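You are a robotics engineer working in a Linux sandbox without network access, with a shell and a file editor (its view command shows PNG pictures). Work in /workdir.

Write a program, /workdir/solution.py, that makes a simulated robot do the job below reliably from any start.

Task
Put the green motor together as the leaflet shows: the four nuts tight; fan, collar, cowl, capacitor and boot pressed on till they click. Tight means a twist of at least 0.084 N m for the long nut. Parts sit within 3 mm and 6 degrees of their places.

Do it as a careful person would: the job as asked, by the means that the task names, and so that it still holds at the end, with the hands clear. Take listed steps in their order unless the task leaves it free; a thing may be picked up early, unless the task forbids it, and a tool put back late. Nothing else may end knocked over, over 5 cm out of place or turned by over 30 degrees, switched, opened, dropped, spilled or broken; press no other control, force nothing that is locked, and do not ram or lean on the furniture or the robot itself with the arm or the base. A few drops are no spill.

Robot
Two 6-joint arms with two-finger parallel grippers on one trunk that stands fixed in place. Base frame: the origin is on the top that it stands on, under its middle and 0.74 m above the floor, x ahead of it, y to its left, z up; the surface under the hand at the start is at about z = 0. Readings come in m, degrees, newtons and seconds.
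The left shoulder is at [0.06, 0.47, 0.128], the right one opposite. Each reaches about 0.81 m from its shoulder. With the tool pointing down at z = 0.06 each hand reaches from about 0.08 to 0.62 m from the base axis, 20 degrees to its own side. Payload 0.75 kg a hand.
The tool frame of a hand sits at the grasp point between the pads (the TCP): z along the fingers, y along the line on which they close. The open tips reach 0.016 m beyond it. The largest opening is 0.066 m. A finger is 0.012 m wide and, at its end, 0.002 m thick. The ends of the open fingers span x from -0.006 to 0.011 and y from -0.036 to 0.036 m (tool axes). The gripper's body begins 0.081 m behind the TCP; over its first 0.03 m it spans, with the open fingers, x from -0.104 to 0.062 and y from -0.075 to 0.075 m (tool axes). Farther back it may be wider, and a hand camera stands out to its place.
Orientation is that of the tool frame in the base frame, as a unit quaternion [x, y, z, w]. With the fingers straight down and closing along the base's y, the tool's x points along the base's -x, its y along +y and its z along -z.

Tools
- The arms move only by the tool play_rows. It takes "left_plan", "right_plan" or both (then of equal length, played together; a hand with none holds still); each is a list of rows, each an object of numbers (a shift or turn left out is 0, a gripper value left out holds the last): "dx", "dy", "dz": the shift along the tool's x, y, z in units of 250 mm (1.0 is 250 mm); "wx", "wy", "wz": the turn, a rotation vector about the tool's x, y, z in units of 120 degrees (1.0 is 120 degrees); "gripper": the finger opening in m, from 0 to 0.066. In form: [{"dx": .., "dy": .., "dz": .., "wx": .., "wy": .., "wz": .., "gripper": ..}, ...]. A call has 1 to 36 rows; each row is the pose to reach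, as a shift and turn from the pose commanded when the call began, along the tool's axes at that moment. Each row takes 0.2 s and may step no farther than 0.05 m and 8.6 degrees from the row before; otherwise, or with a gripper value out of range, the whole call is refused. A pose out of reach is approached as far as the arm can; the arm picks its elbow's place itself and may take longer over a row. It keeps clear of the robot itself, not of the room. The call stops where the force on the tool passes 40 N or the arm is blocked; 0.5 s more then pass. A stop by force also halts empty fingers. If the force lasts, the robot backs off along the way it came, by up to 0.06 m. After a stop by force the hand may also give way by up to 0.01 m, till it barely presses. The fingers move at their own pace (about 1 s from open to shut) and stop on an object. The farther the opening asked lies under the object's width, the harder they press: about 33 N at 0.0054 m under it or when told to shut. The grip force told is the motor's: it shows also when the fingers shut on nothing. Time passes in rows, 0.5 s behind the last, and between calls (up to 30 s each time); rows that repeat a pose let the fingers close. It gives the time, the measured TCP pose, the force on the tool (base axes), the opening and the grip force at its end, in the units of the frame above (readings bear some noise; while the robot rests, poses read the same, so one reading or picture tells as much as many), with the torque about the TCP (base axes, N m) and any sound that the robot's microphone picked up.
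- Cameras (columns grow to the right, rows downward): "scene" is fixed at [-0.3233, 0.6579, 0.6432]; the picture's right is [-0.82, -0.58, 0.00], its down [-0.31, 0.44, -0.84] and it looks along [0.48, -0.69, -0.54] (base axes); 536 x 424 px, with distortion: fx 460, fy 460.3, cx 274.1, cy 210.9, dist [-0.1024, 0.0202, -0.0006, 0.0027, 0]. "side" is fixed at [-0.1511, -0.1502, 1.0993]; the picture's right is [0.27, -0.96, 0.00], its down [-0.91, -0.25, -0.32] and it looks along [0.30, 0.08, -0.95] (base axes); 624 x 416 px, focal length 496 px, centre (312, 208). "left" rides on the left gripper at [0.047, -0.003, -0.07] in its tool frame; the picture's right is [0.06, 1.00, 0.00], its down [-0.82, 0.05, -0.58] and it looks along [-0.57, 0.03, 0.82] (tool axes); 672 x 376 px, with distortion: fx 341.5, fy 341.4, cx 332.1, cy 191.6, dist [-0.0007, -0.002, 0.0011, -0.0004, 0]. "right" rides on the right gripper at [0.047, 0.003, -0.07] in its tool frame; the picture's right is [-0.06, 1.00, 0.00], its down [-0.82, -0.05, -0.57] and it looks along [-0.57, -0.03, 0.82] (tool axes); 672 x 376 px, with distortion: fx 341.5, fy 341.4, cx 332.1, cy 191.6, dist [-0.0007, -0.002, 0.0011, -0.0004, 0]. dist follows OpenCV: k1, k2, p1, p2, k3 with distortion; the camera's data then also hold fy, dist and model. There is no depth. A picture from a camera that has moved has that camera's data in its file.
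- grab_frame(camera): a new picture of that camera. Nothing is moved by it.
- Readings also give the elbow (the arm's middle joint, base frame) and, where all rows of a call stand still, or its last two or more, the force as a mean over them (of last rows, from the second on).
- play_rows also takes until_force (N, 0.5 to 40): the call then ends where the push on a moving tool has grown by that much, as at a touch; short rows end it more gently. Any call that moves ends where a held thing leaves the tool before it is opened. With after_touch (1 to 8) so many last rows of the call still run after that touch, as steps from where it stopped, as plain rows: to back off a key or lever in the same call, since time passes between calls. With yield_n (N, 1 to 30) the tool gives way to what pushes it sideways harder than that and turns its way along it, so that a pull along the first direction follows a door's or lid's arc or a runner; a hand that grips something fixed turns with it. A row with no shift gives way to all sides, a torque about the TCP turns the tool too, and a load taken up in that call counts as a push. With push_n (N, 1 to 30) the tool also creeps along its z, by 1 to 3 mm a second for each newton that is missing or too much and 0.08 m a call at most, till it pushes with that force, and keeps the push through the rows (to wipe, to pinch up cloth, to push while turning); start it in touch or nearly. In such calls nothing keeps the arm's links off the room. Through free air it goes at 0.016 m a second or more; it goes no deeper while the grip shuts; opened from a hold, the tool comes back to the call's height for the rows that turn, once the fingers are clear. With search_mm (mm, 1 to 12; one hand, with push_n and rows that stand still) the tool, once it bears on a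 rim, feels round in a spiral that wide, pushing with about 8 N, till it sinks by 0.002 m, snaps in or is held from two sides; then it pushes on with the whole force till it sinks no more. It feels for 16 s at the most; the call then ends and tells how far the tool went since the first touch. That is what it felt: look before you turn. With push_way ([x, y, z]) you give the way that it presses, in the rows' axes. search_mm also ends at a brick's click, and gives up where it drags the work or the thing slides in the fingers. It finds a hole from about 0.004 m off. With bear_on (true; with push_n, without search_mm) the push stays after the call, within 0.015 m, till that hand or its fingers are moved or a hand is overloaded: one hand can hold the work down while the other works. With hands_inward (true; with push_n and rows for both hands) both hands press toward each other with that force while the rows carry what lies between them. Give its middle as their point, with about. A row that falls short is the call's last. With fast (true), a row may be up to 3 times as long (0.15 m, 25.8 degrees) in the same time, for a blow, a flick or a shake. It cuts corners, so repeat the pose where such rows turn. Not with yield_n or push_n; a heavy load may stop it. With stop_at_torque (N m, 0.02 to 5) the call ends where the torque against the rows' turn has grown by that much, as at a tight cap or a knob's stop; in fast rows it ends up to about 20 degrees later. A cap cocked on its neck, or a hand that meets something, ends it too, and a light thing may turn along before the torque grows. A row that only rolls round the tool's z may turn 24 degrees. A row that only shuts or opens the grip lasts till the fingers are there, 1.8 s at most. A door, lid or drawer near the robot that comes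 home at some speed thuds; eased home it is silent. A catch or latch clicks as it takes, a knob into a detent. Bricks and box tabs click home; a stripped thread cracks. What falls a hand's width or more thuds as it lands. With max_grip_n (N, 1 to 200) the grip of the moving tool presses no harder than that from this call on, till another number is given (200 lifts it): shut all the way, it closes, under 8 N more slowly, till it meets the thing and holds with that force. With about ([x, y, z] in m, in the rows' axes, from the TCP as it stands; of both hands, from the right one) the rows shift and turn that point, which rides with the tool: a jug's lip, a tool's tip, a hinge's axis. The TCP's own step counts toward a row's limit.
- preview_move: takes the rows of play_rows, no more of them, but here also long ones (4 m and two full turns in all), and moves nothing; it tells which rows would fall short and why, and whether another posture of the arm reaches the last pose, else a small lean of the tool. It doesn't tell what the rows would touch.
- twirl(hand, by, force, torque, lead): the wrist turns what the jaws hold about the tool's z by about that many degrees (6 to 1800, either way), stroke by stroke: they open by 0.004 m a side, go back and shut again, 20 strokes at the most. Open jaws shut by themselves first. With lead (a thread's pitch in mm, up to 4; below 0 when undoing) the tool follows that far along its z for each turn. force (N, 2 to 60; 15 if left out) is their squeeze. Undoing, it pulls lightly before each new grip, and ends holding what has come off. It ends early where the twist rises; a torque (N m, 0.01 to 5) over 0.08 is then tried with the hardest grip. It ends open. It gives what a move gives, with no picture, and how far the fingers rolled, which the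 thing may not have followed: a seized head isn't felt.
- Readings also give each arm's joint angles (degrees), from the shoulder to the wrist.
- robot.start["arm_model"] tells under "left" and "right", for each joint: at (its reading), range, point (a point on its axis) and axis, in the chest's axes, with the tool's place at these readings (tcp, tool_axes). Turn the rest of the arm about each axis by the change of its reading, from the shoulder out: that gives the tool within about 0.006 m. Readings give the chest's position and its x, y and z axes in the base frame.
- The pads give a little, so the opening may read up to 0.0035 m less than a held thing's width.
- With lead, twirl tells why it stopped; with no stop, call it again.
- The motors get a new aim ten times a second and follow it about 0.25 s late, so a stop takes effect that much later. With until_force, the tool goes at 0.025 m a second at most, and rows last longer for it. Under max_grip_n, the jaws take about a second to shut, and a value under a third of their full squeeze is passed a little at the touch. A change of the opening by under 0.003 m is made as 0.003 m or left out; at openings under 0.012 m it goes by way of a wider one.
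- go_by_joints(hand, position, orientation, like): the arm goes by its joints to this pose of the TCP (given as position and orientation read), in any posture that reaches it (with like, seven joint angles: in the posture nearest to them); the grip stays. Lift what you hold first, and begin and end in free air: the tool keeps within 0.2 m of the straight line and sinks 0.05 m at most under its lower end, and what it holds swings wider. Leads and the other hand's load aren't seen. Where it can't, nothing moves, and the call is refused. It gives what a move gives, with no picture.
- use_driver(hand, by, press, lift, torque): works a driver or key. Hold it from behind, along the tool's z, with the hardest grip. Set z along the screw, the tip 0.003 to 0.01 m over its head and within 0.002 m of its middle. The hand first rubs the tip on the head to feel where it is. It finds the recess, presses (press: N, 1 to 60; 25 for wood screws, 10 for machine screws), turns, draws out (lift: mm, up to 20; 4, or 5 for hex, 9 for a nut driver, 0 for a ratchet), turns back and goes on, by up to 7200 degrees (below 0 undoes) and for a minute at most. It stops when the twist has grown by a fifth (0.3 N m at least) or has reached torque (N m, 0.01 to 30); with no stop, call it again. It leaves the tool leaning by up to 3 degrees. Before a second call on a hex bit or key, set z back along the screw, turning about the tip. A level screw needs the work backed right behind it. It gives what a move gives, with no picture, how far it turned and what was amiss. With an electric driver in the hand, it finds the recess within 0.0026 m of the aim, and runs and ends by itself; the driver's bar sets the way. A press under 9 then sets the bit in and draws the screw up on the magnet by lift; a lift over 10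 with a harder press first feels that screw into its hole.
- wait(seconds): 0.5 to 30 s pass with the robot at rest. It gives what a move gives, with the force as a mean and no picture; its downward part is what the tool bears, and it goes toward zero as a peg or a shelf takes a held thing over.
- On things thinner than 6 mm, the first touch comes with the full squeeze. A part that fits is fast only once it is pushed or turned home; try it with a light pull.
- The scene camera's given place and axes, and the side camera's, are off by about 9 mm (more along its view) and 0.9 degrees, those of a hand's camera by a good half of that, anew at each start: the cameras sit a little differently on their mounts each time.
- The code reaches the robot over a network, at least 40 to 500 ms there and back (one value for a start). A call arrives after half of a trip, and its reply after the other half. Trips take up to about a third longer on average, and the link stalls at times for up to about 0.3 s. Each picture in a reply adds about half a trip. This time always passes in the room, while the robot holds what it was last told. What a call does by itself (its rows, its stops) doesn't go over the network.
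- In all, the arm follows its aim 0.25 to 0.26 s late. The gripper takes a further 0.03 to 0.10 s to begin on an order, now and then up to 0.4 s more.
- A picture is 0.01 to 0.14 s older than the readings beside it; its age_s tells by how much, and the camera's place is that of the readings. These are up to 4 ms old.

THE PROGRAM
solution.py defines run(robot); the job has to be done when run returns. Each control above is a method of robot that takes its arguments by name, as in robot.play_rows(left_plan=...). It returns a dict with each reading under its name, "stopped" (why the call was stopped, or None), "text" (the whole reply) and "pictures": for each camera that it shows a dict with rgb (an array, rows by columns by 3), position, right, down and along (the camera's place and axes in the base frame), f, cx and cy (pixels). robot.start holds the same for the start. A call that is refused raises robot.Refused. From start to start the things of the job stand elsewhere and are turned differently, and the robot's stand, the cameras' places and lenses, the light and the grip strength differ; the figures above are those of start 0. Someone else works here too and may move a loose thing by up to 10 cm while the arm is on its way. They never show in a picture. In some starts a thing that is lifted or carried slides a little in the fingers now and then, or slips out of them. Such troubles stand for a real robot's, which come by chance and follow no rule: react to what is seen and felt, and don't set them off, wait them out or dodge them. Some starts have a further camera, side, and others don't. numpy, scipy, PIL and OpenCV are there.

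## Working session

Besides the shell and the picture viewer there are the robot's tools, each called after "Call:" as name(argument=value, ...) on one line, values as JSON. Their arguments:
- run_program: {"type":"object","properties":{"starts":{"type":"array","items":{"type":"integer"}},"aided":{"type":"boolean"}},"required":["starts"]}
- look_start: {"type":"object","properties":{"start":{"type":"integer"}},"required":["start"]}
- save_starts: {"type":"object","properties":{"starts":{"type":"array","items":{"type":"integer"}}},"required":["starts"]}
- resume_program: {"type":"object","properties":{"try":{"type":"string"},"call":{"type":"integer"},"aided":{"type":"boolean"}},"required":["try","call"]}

Start 0 reads:
clock: 0.0
left_position: [0.2592, 0.3597, 0.3046]
left_orientation: [0.0, 1.0, 0.004, -0.007]
left_contact_force: [0.0, 0.2, -1.1]
left_torque: [-0.01, -0.01, -0.01]
left_grip_width: 0.0659
left_finger_force: 0.0
left_joint angles: [28.9, -22.4, 0.0, 97.7, 0.1, 105.6, 28.9]
left_elbow: [0.008, 0.4989, 0.4281]
right_position: [0.3001, -0.47, 0.3243]
right_orientation: [0.002, 1.0, 0.001, -0.008]
right_contact_force: [-0.3, 0.4, -0.2]
right_torque: [-0.01, -0.02, 0.0]
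right_grip_width: 0.0659
right_finger_force: 0.0
right_joint angles: [-0.1, -19.1, 0.0, 91.0, 0.1, 109.0, 0.1]
right_elbow: [0.0181, -0.47, 0.4311]
chest position: [0.0, -0.0001, 0.1281]
chest axes: [[1.0, 0.0, 0.0], [0.0, 1.0, 0.0], [0.0, 0.0, 1.0]]
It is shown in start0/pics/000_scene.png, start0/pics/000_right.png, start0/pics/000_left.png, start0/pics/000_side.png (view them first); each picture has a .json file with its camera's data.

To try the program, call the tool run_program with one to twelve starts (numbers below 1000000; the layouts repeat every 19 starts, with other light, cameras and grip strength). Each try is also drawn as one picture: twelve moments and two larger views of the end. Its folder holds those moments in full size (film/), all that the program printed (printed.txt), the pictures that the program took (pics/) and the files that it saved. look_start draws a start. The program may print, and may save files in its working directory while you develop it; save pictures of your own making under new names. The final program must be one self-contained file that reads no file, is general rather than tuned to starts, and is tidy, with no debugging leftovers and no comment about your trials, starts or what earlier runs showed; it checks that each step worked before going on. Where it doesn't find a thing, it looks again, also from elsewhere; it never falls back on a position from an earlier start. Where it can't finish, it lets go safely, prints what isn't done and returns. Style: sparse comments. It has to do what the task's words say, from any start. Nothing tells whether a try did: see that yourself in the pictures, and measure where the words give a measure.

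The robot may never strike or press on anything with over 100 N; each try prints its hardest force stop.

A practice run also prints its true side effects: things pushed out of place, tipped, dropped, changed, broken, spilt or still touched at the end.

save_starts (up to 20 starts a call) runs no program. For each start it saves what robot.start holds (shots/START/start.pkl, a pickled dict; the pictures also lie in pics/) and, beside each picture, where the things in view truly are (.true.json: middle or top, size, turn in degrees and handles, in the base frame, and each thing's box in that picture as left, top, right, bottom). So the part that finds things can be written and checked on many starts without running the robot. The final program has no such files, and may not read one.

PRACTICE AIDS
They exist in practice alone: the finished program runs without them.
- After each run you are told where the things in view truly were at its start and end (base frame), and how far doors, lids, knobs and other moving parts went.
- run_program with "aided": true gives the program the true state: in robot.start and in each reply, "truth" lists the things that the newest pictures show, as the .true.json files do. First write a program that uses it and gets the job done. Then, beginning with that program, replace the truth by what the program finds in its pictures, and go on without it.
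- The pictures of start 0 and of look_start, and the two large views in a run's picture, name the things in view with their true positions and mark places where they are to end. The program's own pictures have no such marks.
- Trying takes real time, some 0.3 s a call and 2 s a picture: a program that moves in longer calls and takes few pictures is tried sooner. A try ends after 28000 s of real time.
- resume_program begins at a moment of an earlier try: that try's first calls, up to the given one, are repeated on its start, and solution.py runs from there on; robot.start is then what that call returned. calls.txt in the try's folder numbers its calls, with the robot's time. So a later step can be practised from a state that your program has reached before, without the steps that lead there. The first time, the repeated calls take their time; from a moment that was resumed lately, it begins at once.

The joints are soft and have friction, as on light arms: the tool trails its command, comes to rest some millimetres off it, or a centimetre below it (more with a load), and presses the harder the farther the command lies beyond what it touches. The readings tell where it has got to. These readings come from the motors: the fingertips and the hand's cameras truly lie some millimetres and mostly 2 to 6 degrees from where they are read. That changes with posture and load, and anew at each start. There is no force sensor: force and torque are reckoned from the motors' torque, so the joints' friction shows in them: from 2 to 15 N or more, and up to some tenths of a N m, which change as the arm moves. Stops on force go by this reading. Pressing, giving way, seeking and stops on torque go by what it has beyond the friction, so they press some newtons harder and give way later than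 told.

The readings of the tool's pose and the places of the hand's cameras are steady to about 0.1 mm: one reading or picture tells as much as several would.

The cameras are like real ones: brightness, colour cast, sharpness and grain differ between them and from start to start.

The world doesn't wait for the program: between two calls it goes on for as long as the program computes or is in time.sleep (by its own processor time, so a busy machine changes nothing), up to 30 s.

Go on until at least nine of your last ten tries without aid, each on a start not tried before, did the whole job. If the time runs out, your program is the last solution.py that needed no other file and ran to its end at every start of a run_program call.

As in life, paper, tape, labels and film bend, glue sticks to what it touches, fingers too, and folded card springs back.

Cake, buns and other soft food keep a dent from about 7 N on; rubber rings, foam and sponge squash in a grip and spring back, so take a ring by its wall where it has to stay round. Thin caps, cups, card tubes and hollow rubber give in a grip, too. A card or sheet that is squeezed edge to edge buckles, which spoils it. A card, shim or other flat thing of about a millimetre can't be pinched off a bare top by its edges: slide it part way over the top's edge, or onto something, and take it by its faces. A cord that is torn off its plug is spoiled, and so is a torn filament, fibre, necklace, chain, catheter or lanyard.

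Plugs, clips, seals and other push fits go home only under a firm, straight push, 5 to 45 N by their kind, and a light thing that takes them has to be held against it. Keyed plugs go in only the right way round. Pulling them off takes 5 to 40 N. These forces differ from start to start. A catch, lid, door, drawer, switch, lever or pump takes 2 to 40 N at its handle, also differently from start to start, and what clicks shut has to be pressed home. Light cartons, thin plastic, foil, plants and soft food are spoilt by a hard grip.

```bash
cd /workdir; ls -laR . | head -50; cat start0/pics/*.json; nproc; free -g; python3 -V
```

```text
.:
total 16
drwxr-xr-x  4 agent agent 4096 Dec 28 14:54 .
drwxr-xr-x 22 root  root  4096 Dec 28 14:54 ..
drwxr-xr-x  2 agent agent 4096 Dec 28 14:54 pics
drwxr-xr-x  3 agent agent 4096 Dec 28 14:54 start0

./pics:
total 8
drwxr-xr-x 2 agent agent 4096 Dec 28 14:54 .
drwxr-xr-x 4 agent agent 4096 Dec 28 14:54 ..

./start0:
total 12
drwxr-xr-x 3 agent agent 4096 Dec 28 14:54 .
drwxr-xr-x 4 agent agent 4096 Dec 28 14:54 ..
drwxr-xr-x 2 agent agent 4096 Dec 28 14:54 pics

./start0/pics:
total 1368
drwxr-xr-x 2 agent agent   4096 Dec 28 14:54 .
drwxr-xr-x 3 agent agent   4096 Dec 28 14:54 ..
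-rw-r--r-- 1 agent agent    277 Jan  1  1970 000_left.json
-rw-r--r-- 1 agent agent 293151 Jan  1  1970 000_left.png
-rw-r--r-- 1 agent agent    276 Jan  1  1970 000_right.json
-rw-r--r-- 1 agent agent 293614 Jan  1  1970 000_right.png
-rw-r--r-- 1 agent agent    278 Jan  1  1970 000_scene.json
-rw-r--r-- 1 agent agent 377268 Jan  1  1970 000_scene.png
-rw-r--r-- 1 agent agent    200 Jan  1  1970 000_side.json
-rw-r--r-- 1 agent agent 402432 Jan  1  1970 000_side.png
{"position": [0.2119, 0.3559, 0.3752], "right": [-0.0593, 0.9982, 0.0084], "down": [0.8255, 0.0443, 0.5627], "along": [0.5612, 0.0402, -0.8267], "f": 341.5, "cx": 332.1, "cy": 191.6, "fy": 341.4, "dist": [-0.0007, -0.002, 0.0011, -0.0004, 0], "model": "radial", "age_s": 0.055}{"position": [0.2549, -0.4672, 0.3947], "right": [0.0632, 0.998, 0.0013], "down": [0.8267, -0.053, 0.5601], "along": [0.559, -0.0343, -0.8284], "f": 341.5, "cx": 332.1, "cy": 191.6, "fy": 341.4, "dist": [-0.0007, -0.002, 0.0011, -0.0004, 0], "model": "radial", "age_s": 0.033}{"position": [-0.3233, 0.6579, 0.6432], "right": [-0.8176, -0.5757, 0.0], "down": [-0.3105, 0.441, -0.8421], "along": [0.4848, -0.6885, -0.5393], "f": 460.0, "cx": 274.1, "cy": 210.9, "fy": 460.3, "dist": [-0.1024, 0.0202, -0.0006, 0.0027, 0], "model": "radial", "age_s": 0.054}{"position": [-0.1511, -0.1502, 1.0993], "right": [0.2651, -0.9642, 0.0], "down": [-0.9149, -0.2516, -0.3156], "along": [0.3043, 0.0837, -0.9489], "f": 496.2, "cx": 312.0, "cy": 208.0, "age_s": 0.032}2
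               total        used        free      shared  buff/cache   available
Mem:               3           0           3           0           0           3
Swap:              0           0           0
Python 3.13.15
```

View /workdir/start0/pics/000_scene.png

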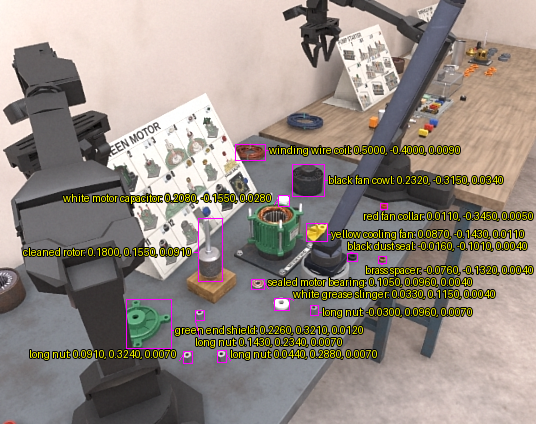

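View /workdir/start0/pics/000_right.png

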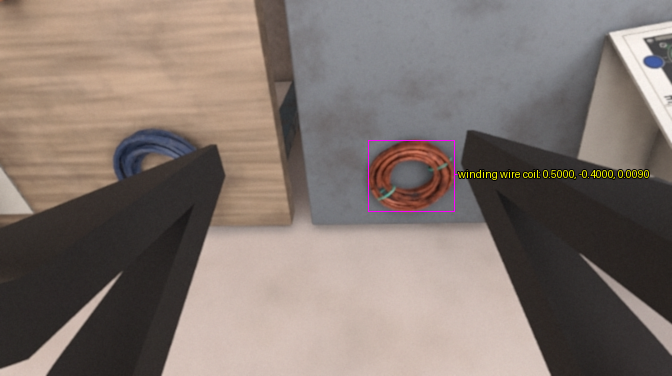

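View /workdir/start0/pics/000_left.png

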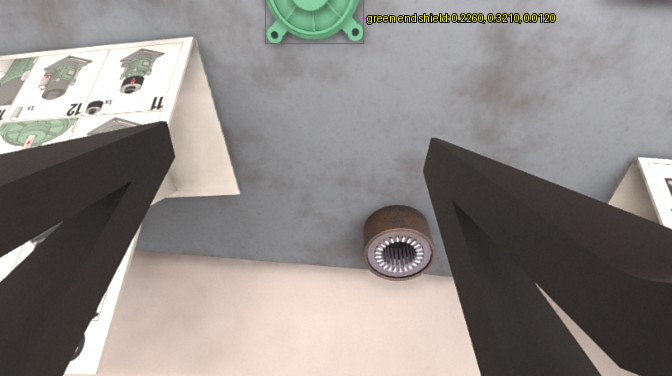

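View /workdir/start0/pics/000_side.png

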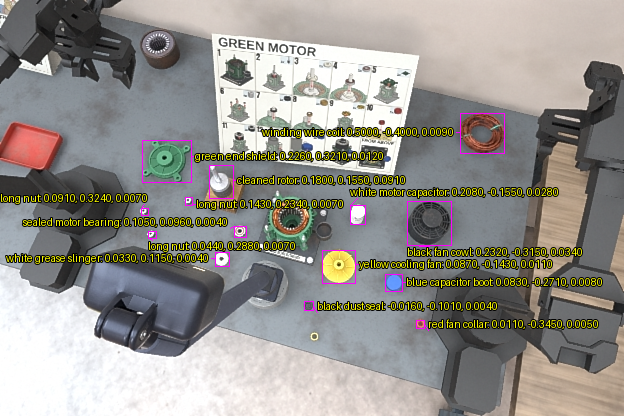

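Call:
save_starts(starts=[0,1,2,3,4,5,6,7,8,9,10,11,12,13,14,15,16,17,18])

```text
shots/0: start.pkl, pics/000_scene.true.json, pics/000_right.true.json, pics/000_left.true.json, pics/000_side.true.json
shots/1: start.pkl, pics/000_scene.true.json, pics/000_right.true.json, pics/000_left.true.json, pics/000_side.true.json
shots/2: start.pkl, pics/000_scene.true.json, pics/000_right.true.json, pics/000_left.true.json, pics/000_side.true.json
shots/3: start.pkl, pics/000_scene.true.json, pics/000_right.true.json, pics/000_left.true.json, pics/000_side.true.json
shots/4: start.pkl, pics/000_scene.true.json, pics/000_right.true.json, pics/000_left.true.json, pics/000_side.true.json
shots/5: start.pkl, pics/000_scene.true.json, pics/000_right.true.json, pics/000_left.true.json, pics/000_side.true.json
shots/6: start.pkl, pics/000_scene.true.json, pics/000_right.true.json, pics/000_left.true.json, pics/000_side.true.json
shots/7: start.pkl, pics/000_scene.true.json, pics/000_right.true.json, pics/000_left.true.json, pics/000_side.true.json
shots/8: start.pkl, pics/000_scene.true.json, pics/000_right.true.json, pics/000_left.true.json, pics/000_side.true.json
shots/9: start.pkl, pics/000_scene.true.json, pics/000_right.true.json, pics/000_left.true.json, pics/000_side.true.json
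shots/10: start.pkl, pics/000_scene.true.json, pics/000_right.true.json, pics/000_left.true.json, pics/000_side.true.json
shots/11: start.pkl, pics/000_scene.true.json, pics/000_right.true.json, pics/000_left.true.json, pics/000_side.true.json
shots/12: start.pkl, pics/000_scene.true.json, pics/000_right.true.json, pics/000_left.true.json, pics/000_side.true.json
shots/13: start.pkl, pics/000_scene.true.json, pics/000_right.true.json, pics/000_left.true.json, pics/000_side.true.json
shots/14: start.pkl, pics/000_scene.true.json, pics/000_right.true.json, pics/000_left.true.json, pics/000_side.true.json
shots/15: start.pkl, pics/000_scene.true.json, pics/000_right.true.json, pics/000_left.true.json, pics/000_side.true.json
shots/16: start.pkl, pics/000_scene.true.json, pics/000_right.true.json, pics/000_left.true.json, pics/000_side.true.json
shots/17: start.pkl, pics/000_scene.true.json, pics/000_right.true.json, pics/000_left.true.json, pics/000_side.true.json
shots/18: start.pkl, pics/000_scene.true.json, pics/000_right.true.json, pics/000_left.true.json, pics/000_side.true.json
```

Call:
look_start(start=1)

```text
clock: 0.0
left_position: [0.2922, 0.3456, 0.3271]
left_orientation: [0.0, 1.0, 0.004, -0.007]
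left_contact_force: [-0.9, -0.2, 0.3]
left_torque: [-0.01, -0.01, 0.04]
left_grip_width: 0.066
left_finger_force: 0.1
left_joint angles: [28.2, -14.7, 0.0, 86.5, 0.0, 109.1, 28.2]
left_elbow: [0.0441, 0.479, 0.4331]
right_position: [0.2868, -0.0255, 0.2645]
right_orientation: [-0.004, 1.0, -0.01, -0.005]
right_contact_force: [0.8, 0.4, 0.4]
right_torque: [0.01, 0.01, -0.02]
right_grip_width: 0.066
right_finger_force: 0.0
right_joint angles: [63.0, 42.7, 0.0, 16.0, 0.1, 122.6, 62.4]
right_elbow: [0.1721, -0.2501, 0.308]
chest position: [-0.0, 0.0, 0.1279]
chest axes: [[1.0, -0.0002, 0.0], [0.0002, 1.0, 0.0], [0.0, 0.0, 1.0]]
pictures: runs/002_start1/pics/000_scene.png, runs/002_start1/pics/000_right.png, runs/002_start1/pics/000_left.png, runs/002_start1/pics/000_side.png
```

```bash
cd /workdir; ls shots/0 shots/0/pics; for c in scene side left right; do cat shots/0/pics/000_$c.true.json; echo; echo; done; python3 -c "
import pickle
d=pickle.load(open('shots/0/start.pkl','rb'))
for k,v in d.items():
    if k=='pictures':
        for c,p in v.items(): print(c,{a:(b if a!='rgb' else b.shape) for a,b in p.items()})
    else: print(k,':',v)
"; pip list 2>/dev/null; which gcc g++ cc
```

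```text
shots/0:
pics
start.pkl

shots/0/pics:
000_left.json
000_left.png
000_left.true.json
000_right.json
000_right.png
000_right.true.json
000_scene.json
000_scene.png
000_scene.true.json
000_side.json
000_side.png
000_side.true.json
{"time_s": 0.0, "things": [{"name": "cleaned rotor", "centre": [0.18, 0.155, 0.091], "size": [0.045, 0.045, 0.165], "yaw": -90.0, "tilt": 0, "foot_top_z": [0.008, 0.173], "box": [198, 218, 222, 281]}, {"name": "white grease slinger", "centre": [0.033, 0.115, 0.004], "size": [0.03, 0.03, 0.008], "yaw": -114.0, "tilt": 0, "foot_top_z": [0.0, 0.008], "box": [274, 298, 289, 310]}, {"name": "sealed motor bearing", "centre": [0.105, 0.096, 0.004], "size": [0.026, 0.026, 0.008], "yaw": -101.0, "tilt": 0, "foot_top_z": [0.0, 0.008], "box": [251, 279, 264, 289]}, {"name": "green end shield", "centre": [0.226, 0.321, 0.012], "size": [0.095, 0.095, 0.024], "yaw": -85.0, "tilt": 0, "foot_top_z": [0.0, 0.024], "box": [126, 299, 171, 348]}, {"name": "black dust seal", "centre": [-0.016, -0.101, 0.004], "size": [0.02, 0.02, 0.008], "yaw": -105.0, "tilt": 0, "foot_top_z": [0.0, 0.008], "box": [347, 253, 357, 261]}, {"name": "brass spacer", "centre": [-0.076, -0.132, 0.004], "size": [0.016, 0.016, 0.008], "yaw": -65.0, "tilt": 0, "foot_top_z": [0.0, 0.008], "box": [378, 256, 386, 263]}, {"name": "long nut", "centre": [0.143, 0.234, 0.007], "size": [0.013, 0.015, 0.014], "yaw": -99.0, "tilt": 0, "foot_top_z": [0.0, 0.014], "box": [195, 310, 204, 320]}, {"name": "long nut", "centre": [0.044, 0.288, 0.007], "size": [0.013, 0.015, 0.014], "yaw": -93.0, "tilt": 0, "foot_top_z": [0.0, 0.014], "box": [217, 350, 226, 362]}, {"name": "long nut", "centre": [-0.03, 0.096, 0.007], "size": [0.013, 0.015, 0.014], "yaw": -67.0, "tilt": 0, "foot_top_z": [0.0, 0.014], "box":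 [310, 305, 318, 315]}, {"name": "long nut", "centre": [0.091, 0.324, 0.007], "size": [0.013, 0.015, 0.014], "yaw": -66.0, "tilt": 0, "foot_top_z": [0.0, 0.014], "box": [183, 351, 192, 363]}, {"name": "yellow cooling fan", "centre": [0.087, -0.143, 0.011], "size": [0.074, 0.074, 0.022], "yaw": -81.0, "tilt": 0, "foot_top_z": [0.0, 0.022], "box": [306, 223, 327, 241]}, {"name": "red fan collar", "centre": [0.011, -0.345, 0.005], "size": [0.017, 0.017, 0.009], "yaw": -126.0, "tilt": 0, "foot_top_z": [0.0, 0.009], "box": [380, 203, 387, 209]}, {"name": "black fan cowl", "centre": [0.232, -0.315, 0.034], "size": [0.088, 0.088, 0.068], "yaw": -112.0, "tilt": 0, "foot_top_z": [0.0, 0.069], "box": [292, 164, 324, 196]}, {"name": "white motor capacitor", "centre": [0.208, -0.155, 0.028], "size": [0.03, 0.03, 0.056], "yaw": -60.0, "tilt": 0, "foot_top_z": [0.0, 0.056], "box": [278, 195, 289, 206]}, {"name": "blue capacitor boot", "centre": [0.083, -0.271, 0.008], "size": [0.036, 0.036, 0.015], "yaw": -61.0, "tilt": 0, "foot_top_z": [0.0, 0.015]}, {"name": "winding wire coil", "centre": [0.5, -0.4, 0.009], "size": [0.11, 0.105, 0.018], "yaw": -70.0, "tilt": 0, "foot_top_z": [0.0, 0.018], "box": [235, 144, 265, 160]}]}

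{"time_s": 0.0, "things": [{"name": "cleaned rotor", "centre": [0.18, 0.155, 0.091], "size": [0.045, 0.045, 0.165], "yaw": -90.0, "tilt": 0, "foot_top_z": [0.008, 0.173], "box": [209, 165, 233, 198]}, {"name": "white grease slinger", "centre": [0.033, 0.115, 0.004], "size": [0.03, 0.03, 0.008], "yaw": -114.0, "tilt": 0, "foot_top_z": [0.0, 0.008], "box": [215, 252, 229, 266]}, {"name": "sealed motor bearing", "centre": [0.105, 0.096, 0.004], "size": [0.026, 0.026, 0.008], "yaw": -101.0, "tilt": 0, "foot_top_z": [0.0, 0.008], "box": [234, 226, 246, 237]}, {"name": "green end shield", "centre": [0.226, 0.321, 0.012], "size": [0.095, 0.095, 0.024], "yaw": -85.0, "tilt": 0, "foot_top_z": [0.0, 0.024], "box": [142, 140, 191, 182]}, {"name": "black dust seal", "centre": [-0.016, -0.101, 0.004], "size": [0.02, 0.02, 0.008], "yaw": -105.0, "tilt": 0, "foot_top_z": [0.0, 0.008], "box": [304, 301, 313, 310]}, {"name": "brass spacer", "centre": [-0.076, -0.132, 0.004], "size": [0.016, 0.016, 0.008], "yaw": -65.0, "tilt": 0, "foot_top_z": [0.0, 0.008]}, {"name": "long nut", "centre": [0.143, 0.234, 0.007], "size": [0.013, 0.015, 0.014], "yaw": -99.0, "tilt": 0, "foot_top_z": [0.0, 0.014], "box": [185, 197, 192, 205]}, {"name": "long nut", "centre": [0.044, 0.288, 0.007], "size": [0.013, 0.015, 0.014], "yaw": -93.0, "tilt": 0, "foot_top_z": [0.0, 0.014], "box": [148, 231, 156, 238]}, {"name": "long nut", "centre": [-0.03, 0.096, 0.007], "size": [0.013, 0.015, 0.014], "yaw": -67.0, "tilt": 0, "foot_top_z": [0.0, 0.014]}, {"name": "long nut", "centre": [0.091, 0.324, 0.007], "size": [0.013, 0.015, 0.014], "yaw": -66.0, "tilt": 0, "foot_top_z": [0.0, 0.014], "box": [141, 208, 148, 215]}, {"name": "yellow cooling fan", "centre": [0.087, -0.143, 0.011], "size": [0.074, 0.074, 0.022], "yaw":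 -81.0, "tilt": 0, "foot_top_z": [0.0, 0.022], "box": [322, 250, 355, 283]}, {"name": "red fan collar", "centre": [0.011, -0.345, 0.005], "size": [0.017, 0.017, 0.009], "yaw": -126.0, "tilt": 0, "foot_top_z": [0.0, 0.009], "box": [416, 320, 424, 328]}, {"name": "black fan cowl", "centre": [0.232, -0.315, 0.034], "size": [0.088, 0.088, 0.068], "yaw": -112.0, "tilt": 0, "foot_top_z": [0.0, 0.069], "box": [407, 201, 451, 245]}, {"name": "white motor capacitor", "centre": [0.208, -0.155, 0.028], "size": [0.03, 0.03, 0.056], "yaw": -60.0, "tilt": 0, "foot_top_z": [0.0, 0.056], "box": [350, 205, 365, 224]}, {"name": "blue capacitor boot", "centre": [0.083, -0.271, 0.008], "size": [0.036, 0.036, 0.015], "yaw": -61.0, "tilt": 0, "foot_top_z": [0.0, 0.015], "box": [385, 274, 402, 291]}, {"name": "winding wire coil", "centre": [0.5, -0.4, 0.009], "size": [0.11, 0.105, 0.018], "yaw": -70.0, "tilt": 0, "foot_top_z": [0.0, 0.018], "box": [460, 113, 504, 153]}]}

{"time_s": 0.0, "things": [{"name": "cleaned rotor", "centre": [0.18, 0.155, 0.091], "size": [0.045, 0.045, 0.165], "yaw": -90.0, "tilt": 0, "foot_top_z": [0.008, 0.173]}, {"name": "white grease slinger", "centre": [0.033, 0.115, 0.004], "size": [0.03, 0.03, 0.008], "yaw": -114.0, "tilt": 0, "foot_top_z": [0.0, 0.008]}, {"name": "sealed motor bearing", "centre": [0.105, 0.096, 0.004], "size": [0.026, 0.026, 0.008], "yaw": -101.0, "tilt": 0, "foot_top_z": [0.0, 0.008]}, {"name": "green end shield", "centre": [0.226, 0.321, 0.012], "size": [0.095, 0.095, 0.024], "yaw": -85.0, "tilt": 0, "foot_top_z": [0.0, 0.024], "box": [265, -3, 363, 43]}, {"name": "black dust seal", "centre": [-0.016, -0.101, 0.004], "size": [0.02, 0.02, 0.008], "yaw": -105.0, "tilt": 0, "foot_top_z": [0.0, 0.008]}, {"name": "brass spacer", "centre": [-0.076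, -0.132, 0.004], "size": [0.016, 0.016, 0.008], "yaw": -65.0, "tilt": 0, "foot_top_z": [0.0, 0.008]}, {"name": "long nut", "centre": [0.143, 0.234, 0.007], "size": [0.013, 0.015, 0.014], "yaw": -99.0, "tilt": 0, "foot_top_z": [0.0, 0.014]}, {"name": "long nut", "centre": [0.044, 0.288, 0.007], "size": [0.013, 0.015, 0.014], "yaw": -93.0, "tilt": 0, "foot_top_z": [0.0, 0.014]}, {"name": "long nut", "centre": [-0.03, 0.096, 0.007], "size": [0.013, 0.015, 0.014], "yaw": -67.0, "tilt": 0, "foot_top_z": [0.0, 0.014]}, {"name": "long nut", "centre": [0.091, 0.324, 0.007], "size": [0.013, 0.015, 0.014], "yaw": -66.0, "tilt": 0, "foot_top_z": [0.0, 0.014]}, {"name": "yellow cooling fan", "centre": [0.087, -0.143, 0.011], "size": [0.074, 0.074, 0.022], "yaw": -81.0, "tilt": 0, "foot_top_z": [0.0, 0.022]}, {"name": "red fan collar", "centre": [0.011, -0.345, 0.005], "size": [0.017, 0.017, 0.009], "yaw": -126.0, "tilt": 0, "foot_top_z": [0.0, 0.009]}, {"name": "black fan cowl", "centre": [0.232, -0.315, 0.034], "size": [0.088, 0.088, 0.068], "yaw": -112.0, "tilt": 0, "foot_top_z": [0.0, 0.069]}, {"name": "white motor capacitor", "centre": [0.208, -0.155, 0.028], "size": [0.03, 0.03, 0.056], "yaw": -60.0, "tilt": 0, "foot_top_z": [0.0, 0.056]}, {"name": "blue capacitor boot", "centre": [0.083, -0.271, 0.008], "size": [0.036, 0.036, 0.015], "yaw": -61.0, "tilt": 0, "foot_top_z": [0.0, 0.015]}, {"name": "winding wire coil", "centre": [0.5, -0.4, 0.009], "size": [0.11, 0.105, 0.018], "yaw": -70.0, "tilt": 0, "foot_top_z": [0.0, 0.018]}]}

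{"time_s": 0.0, "things": [{"name": "cleaned rotor", "centre": [0.18, 0.155, 0.091], "size": [0.045, 0.045, 0.165], "yaw": -90.0, "tilt": 0, "foot_top_z": [0.008, 0.173]}, {"name": "white grease slinger", "centre": [0.033, 0.115, 0.004], "size": [0.03, 0.03, 0.008], "yaw": -114.0, "tilt": 0, "foot_top_z": [0.0, 0.008]}, {"name": "sealed motor bearing", "centre": [0.105, 0.096, 0.004], "size": [0.026, 0.026, 0.008], "yaw": -101.0, "tilt": 0, "foot_top_z": [0.0, 0.008]}, {"name": "green end shield", "centre": [0.226, 0.321, 0.012], "size": [0.095, 0.095, 0.024], "yaw": -85.0, "tilt": 0, "foot_top_z": [0.0, 0.024]}, {"name": "black dust seal", "centre": [-0.016, -0.101, 0.004], "size": [0.02, 0.02, 0.008], "yaw": -105.0, "tilt": 0, "foot_top_z": [0.0, 0.008]}, {"name": "brass spacer", "centre": [-0.076, -0.132, 0.004], "size": [0.016, 0.016, 0.008], "yaw": -65.0, "tilt": 0, "foot_top_z": [0.0, 0.008]}, {"name": "long nut", "centre": [0.143, 0.234, 0.007], "size": [0.013, 0.015, 0.014], "yaw": -99.0, "tilt": 0, "foot_top_z": [0.0, 0.014]}, {"name": "long nut", "centre": [0.044, 0.288, 0.007], "size": [0.013, 0.015, 0.014], "yaw": -93.0, "tilt": 0, "foot_top_z": [0.0, 0.014]}, {"name": "long nut", "centre": [-0.03, 0.096, 0.007], "size": [0.013, 0.015, 0.014], "yaw": -67.0, "tilt": 0, "foot_top_z": [0.0, 0.014]}, {"name": "long nut", "centre": [0.091, 0.324, 0.007], "size": [0.013, 0.015, 0.014], "yaw": -66.0, "tilt": 0, "foot_top_z": [0.0, 0.014]}, {"name": "yellow cooling fan", "centre": [0.087, -0.143, 0.011], "size": [0.074, 0.074, 0.022], "yaw": -81.0, "tilt": 0, "foot_top_z": [0.0, 0.022]}, {"name": "red fan collar", "centre": [0.011, -0.345, 0.005], "size": [0.017, 0.017, 0.009], "yaw": -126.0, "tilt": 0, "foot_top_z": [0.0, 0.009]}, {"name": "black fan cowl", "centre":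 [0.232, -0.315, 0.034], "size": [0.088, 0.088, 0.068], "yaw": -112.0, "tilt": 0, "foot_top_z": [0.0, 0.069]}, {"name": "white motor capacitor", "centre": [0.208, -0.155, 0.028], "size": [0.03, 0.03, 0.056], "yaw": -60.0, "tilt": 0, "foot_top_z": [0.0, 0.056]}, {"name": "blue capacitor boot", "centre": [0.083, -0.271, 0.008], "size": [0.036, 0.036, 0.015], "yaw": -61.0, "tilt": 0, "foot_top_z": [0.0, 0.015]}, {"name": "winding wire coil", "centre": [0.5, -0.4, 0.009], "size": [0.11, 0.105, 0.018], "yaw": -70.0, "tilt": 0, "foot_top_z": [0.0, 0.018], "box": [368, 140, 454, 211]}]}

stopped : None
text : clock: 0.0
left_position: [0.2592, 0.3597, 0.3046]
left_orientation: [0.0, 1.0, 0.004, -0.007]
left_contact_force: [0.0, 0.2, -1.1]
left_torque: [-0.01, -0.01, -0.01]
left_grip_width: 0.0659
left_finger_force: 0.0
left_joint angles: [28.9, -22.4, 0.0, 97.7, 0.1, 105.6, 28.9]
left_elbow: [0.008, 0.4989, 0.4281]
right_position: [0.3001, -0.47, 0.3243]
right_orientation: [0.002, 1.0, 0.001, -0.008]
right_contact_force: [-0.3, 0.4, -0.2]
right_torque: [-0.01, -0.02, 0.0]
right_grip_width: 0.0659
right_finger_force: 0.0
right_joint angles: [-0.1, -19.1, 0.0, 91.0, 0.1, 109.0, 0.1]
right_elbow: [0.0181, -0.47, 0.4311]
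chest position: [0.0, -0.0001, 0.1281]
chest axes: [[1.0, 0.0, 0.0], [0.0, 1.0, 0.0], [0.0, 0.0, 1.0]]
clock : 0.0
left_position : [0.2592, 0.3597, 0.3046]
left_orientation : [0.0, 1.0, 0.004, -0.007]
left_contact_force : [0.0, 0.2, -1.1]
left_torque : [-0.01, -0.01, -0.01]
left_grip_width : 0.0659
left_finger_force : 0.0
left_joint angles : [28.9, -22.4, 0.0, 97.7, 0.1, 105.6, 28.9]
left_elbow : [0.008, 0.4989, 0.4281]
right_position : [0.3001, -0.47, 0.3243]
right_orientation : [0.002, 1.0, 0.001, -0.008]
right_contact_force : [-0.3, 0.4, -0.2]
right_torque : [-0.01, -0.02, 0.0]
right_grip_width : 0.0659
right_finger_force : 0.0
right_joint angles : [-0.1, -19.1, 0.0, 91.0, 0.1, 109.0, 0.1]
right_elbow : [0.0181, -0.47, 0.4311]
chest position : [0.0, -0.0001, 0.1281]
chest axes : [[1.0, 0.0, 0.0], [0.0, 1.0, 0.0], [0.0, 0.0, 1.0]]
scene {'position': array([-0.3233,  0.6579,  0.6432]), 'right': array([-0.8176, -0.5757,  0.    ]), 'down': array([-0.3105,  0.441 , -0.8421]), 'along': array([ 0.4848, -0.6885, -0.5393]), 'f': 460.0, 'cx': 274.1, 'cy': 210.9, 'fy': 460.3, 'dist': array([-0.1024,  0.0202, -0.0006,  0.0027,  0.    ]), 'model': 'radial', 'age_s': 0.054, 'rgb': (424, 536, 3)}
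right {'position': array([ 0.2549, -0.4672,  0.3947]), 'right': array([0.0632, 0.998 , 0.0013]), 'down': array([ 0.8267, -0.053 ,  0.5601]), 'along': array([ 0.559 , -0.0343, -0.8284]), 'f': 341.5, 'cx': 332.1, 'cy': 191.6, 'fy': 341.4, 'dist': array([-0.0007, -0.002 ,  0.0011, -0.0004,  0.    ]), 'model': 'radial', 'age_s': 0.033, 'rgb': (376, 672, 3)}
left {'position': array([0.2119, 0.3559, 0.3752]), 'right': array([-0.0593,  0.9982,  0.0084]), 'down': array([0.8255, 0.0443, 0.5627]), 'along': array([ 0.5612,  0.0402, -0.8267]), 'f': 341.5, 'cx': 332.1, 'cy': 191.6, 'fy': 341.4, 'dist': array([-0.0007, -0.002 ,  0.0011, -0.0004,  0.    ]), 'model': 'radial', 'age_s': 0.055, 'rgb': (376, 672, 3)}
side {'position': array([-0.1511, -0.1502,  1.0993]), 'right': array([ 0.2651, -0.9642,  0.    ]), 'down': array([-0.9149, -0.2516, -0.3156]), 'along': array([ 0.3043,  0.0837, -0.9489]), 'f': 496.2, 'cx': 312.0, 'cy': 208.0, 'age_s': 0.032, 'rgb': (416, 624, 3)}
arm_model : {'left': {'at': [28.93, -22.41, 0.0, 97.71, 0.06, 105.61, 28.92], 'range': [[-175.0, 175.0], [-104.0, 70.0], [0.0, 0.0], [2.0, 178.0], [-175.0, 175.0], [-105.0, 126.0], [-175.0, 175.0]], 'point': [[0.06, 0.47, -0.048], [0.06, 0.47, 0.0], [0.06, 0.47, 0.0], [0.0081, 0.4987, 0.3001], [0.1774, 0.4051, 0.3509], [0.262, 0.3583, 0.3762], [0.2605, 0.359, 0.2715]], 'axis': [[0.0, 0.0, -1.0], [0.4838, 0.8752, 0.0], [0.0, 0.0, 0.0], [0.4838, 0.8752, 0.0], [-0.8465, 0.4679, -0.2539], [0.484, 0.8751, -0.001], [0.0143, -0.0068, 0.9999]], 'slides': [False, False, False, False, False, False, False], 'tcp': [0.2592, 0.3597, 0.1765], 'tool_axes': [[-0.9999, -0.0003, 0.0135], [-0.0002, 1.0, 0.0068], [-0.0135, 0.0068, -0.9999]]}, 'right': {'at': [-0.07, -19.06, 0.0, 91.0, 0.1, 109.03, 0.07], 'range': [[-175.0, 175.0], [-104.0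, 70.0], [0.0, 0.0], [2.0, 178.0], [-175.0, 175.0], [-105.0, 126.0], [-175.0, 175.0]], 'point': [[0.06, -0.47, -0.048], [0.06, -0.47, 0.0], [0.06, -0.47, 0.0], [0.0183, -0.47, 0.303], [0.2085, -0.4702, 0.365], [0.3036, -0.4703, 0.396], [0.3018, -0.4701, 0.2913]], 'axis': [[0.0, 0.0, 1.0], [0.0012, 1.0, 0.0], [0.0, 0.0, 0.0], [0.0012, 1.0, 0.0], [0.9507, -0.0011, 0.31], [0.0006, 1.0, 0.0016], [-0.017, 0.0017, -0.9999]], 'slides': [False, False, False, False, False, False, False], 'tcp': [0.3002, -0.47, 0.1963], 'tool_axes': [[-0.9999, 0.0026, 0.0162], [0.0027, 1.0, 0.0016], [-0.0162, 0.0017, -0.9999]]}}which: no gcc in (/usr/local/sbin:/usr/local/bin:/usr/sbin:/usr/bin:/sbin:/bin)
which: no g++ in (/usr/local/sbin:/usr/local/bin:/usr/sbin:/usr/bin:/sbin:/bin)
which: no cc in (/usr/local/sbin:/usr/local/bin:/usr/sbin:/usr/bin:/sbin:/bin)
```

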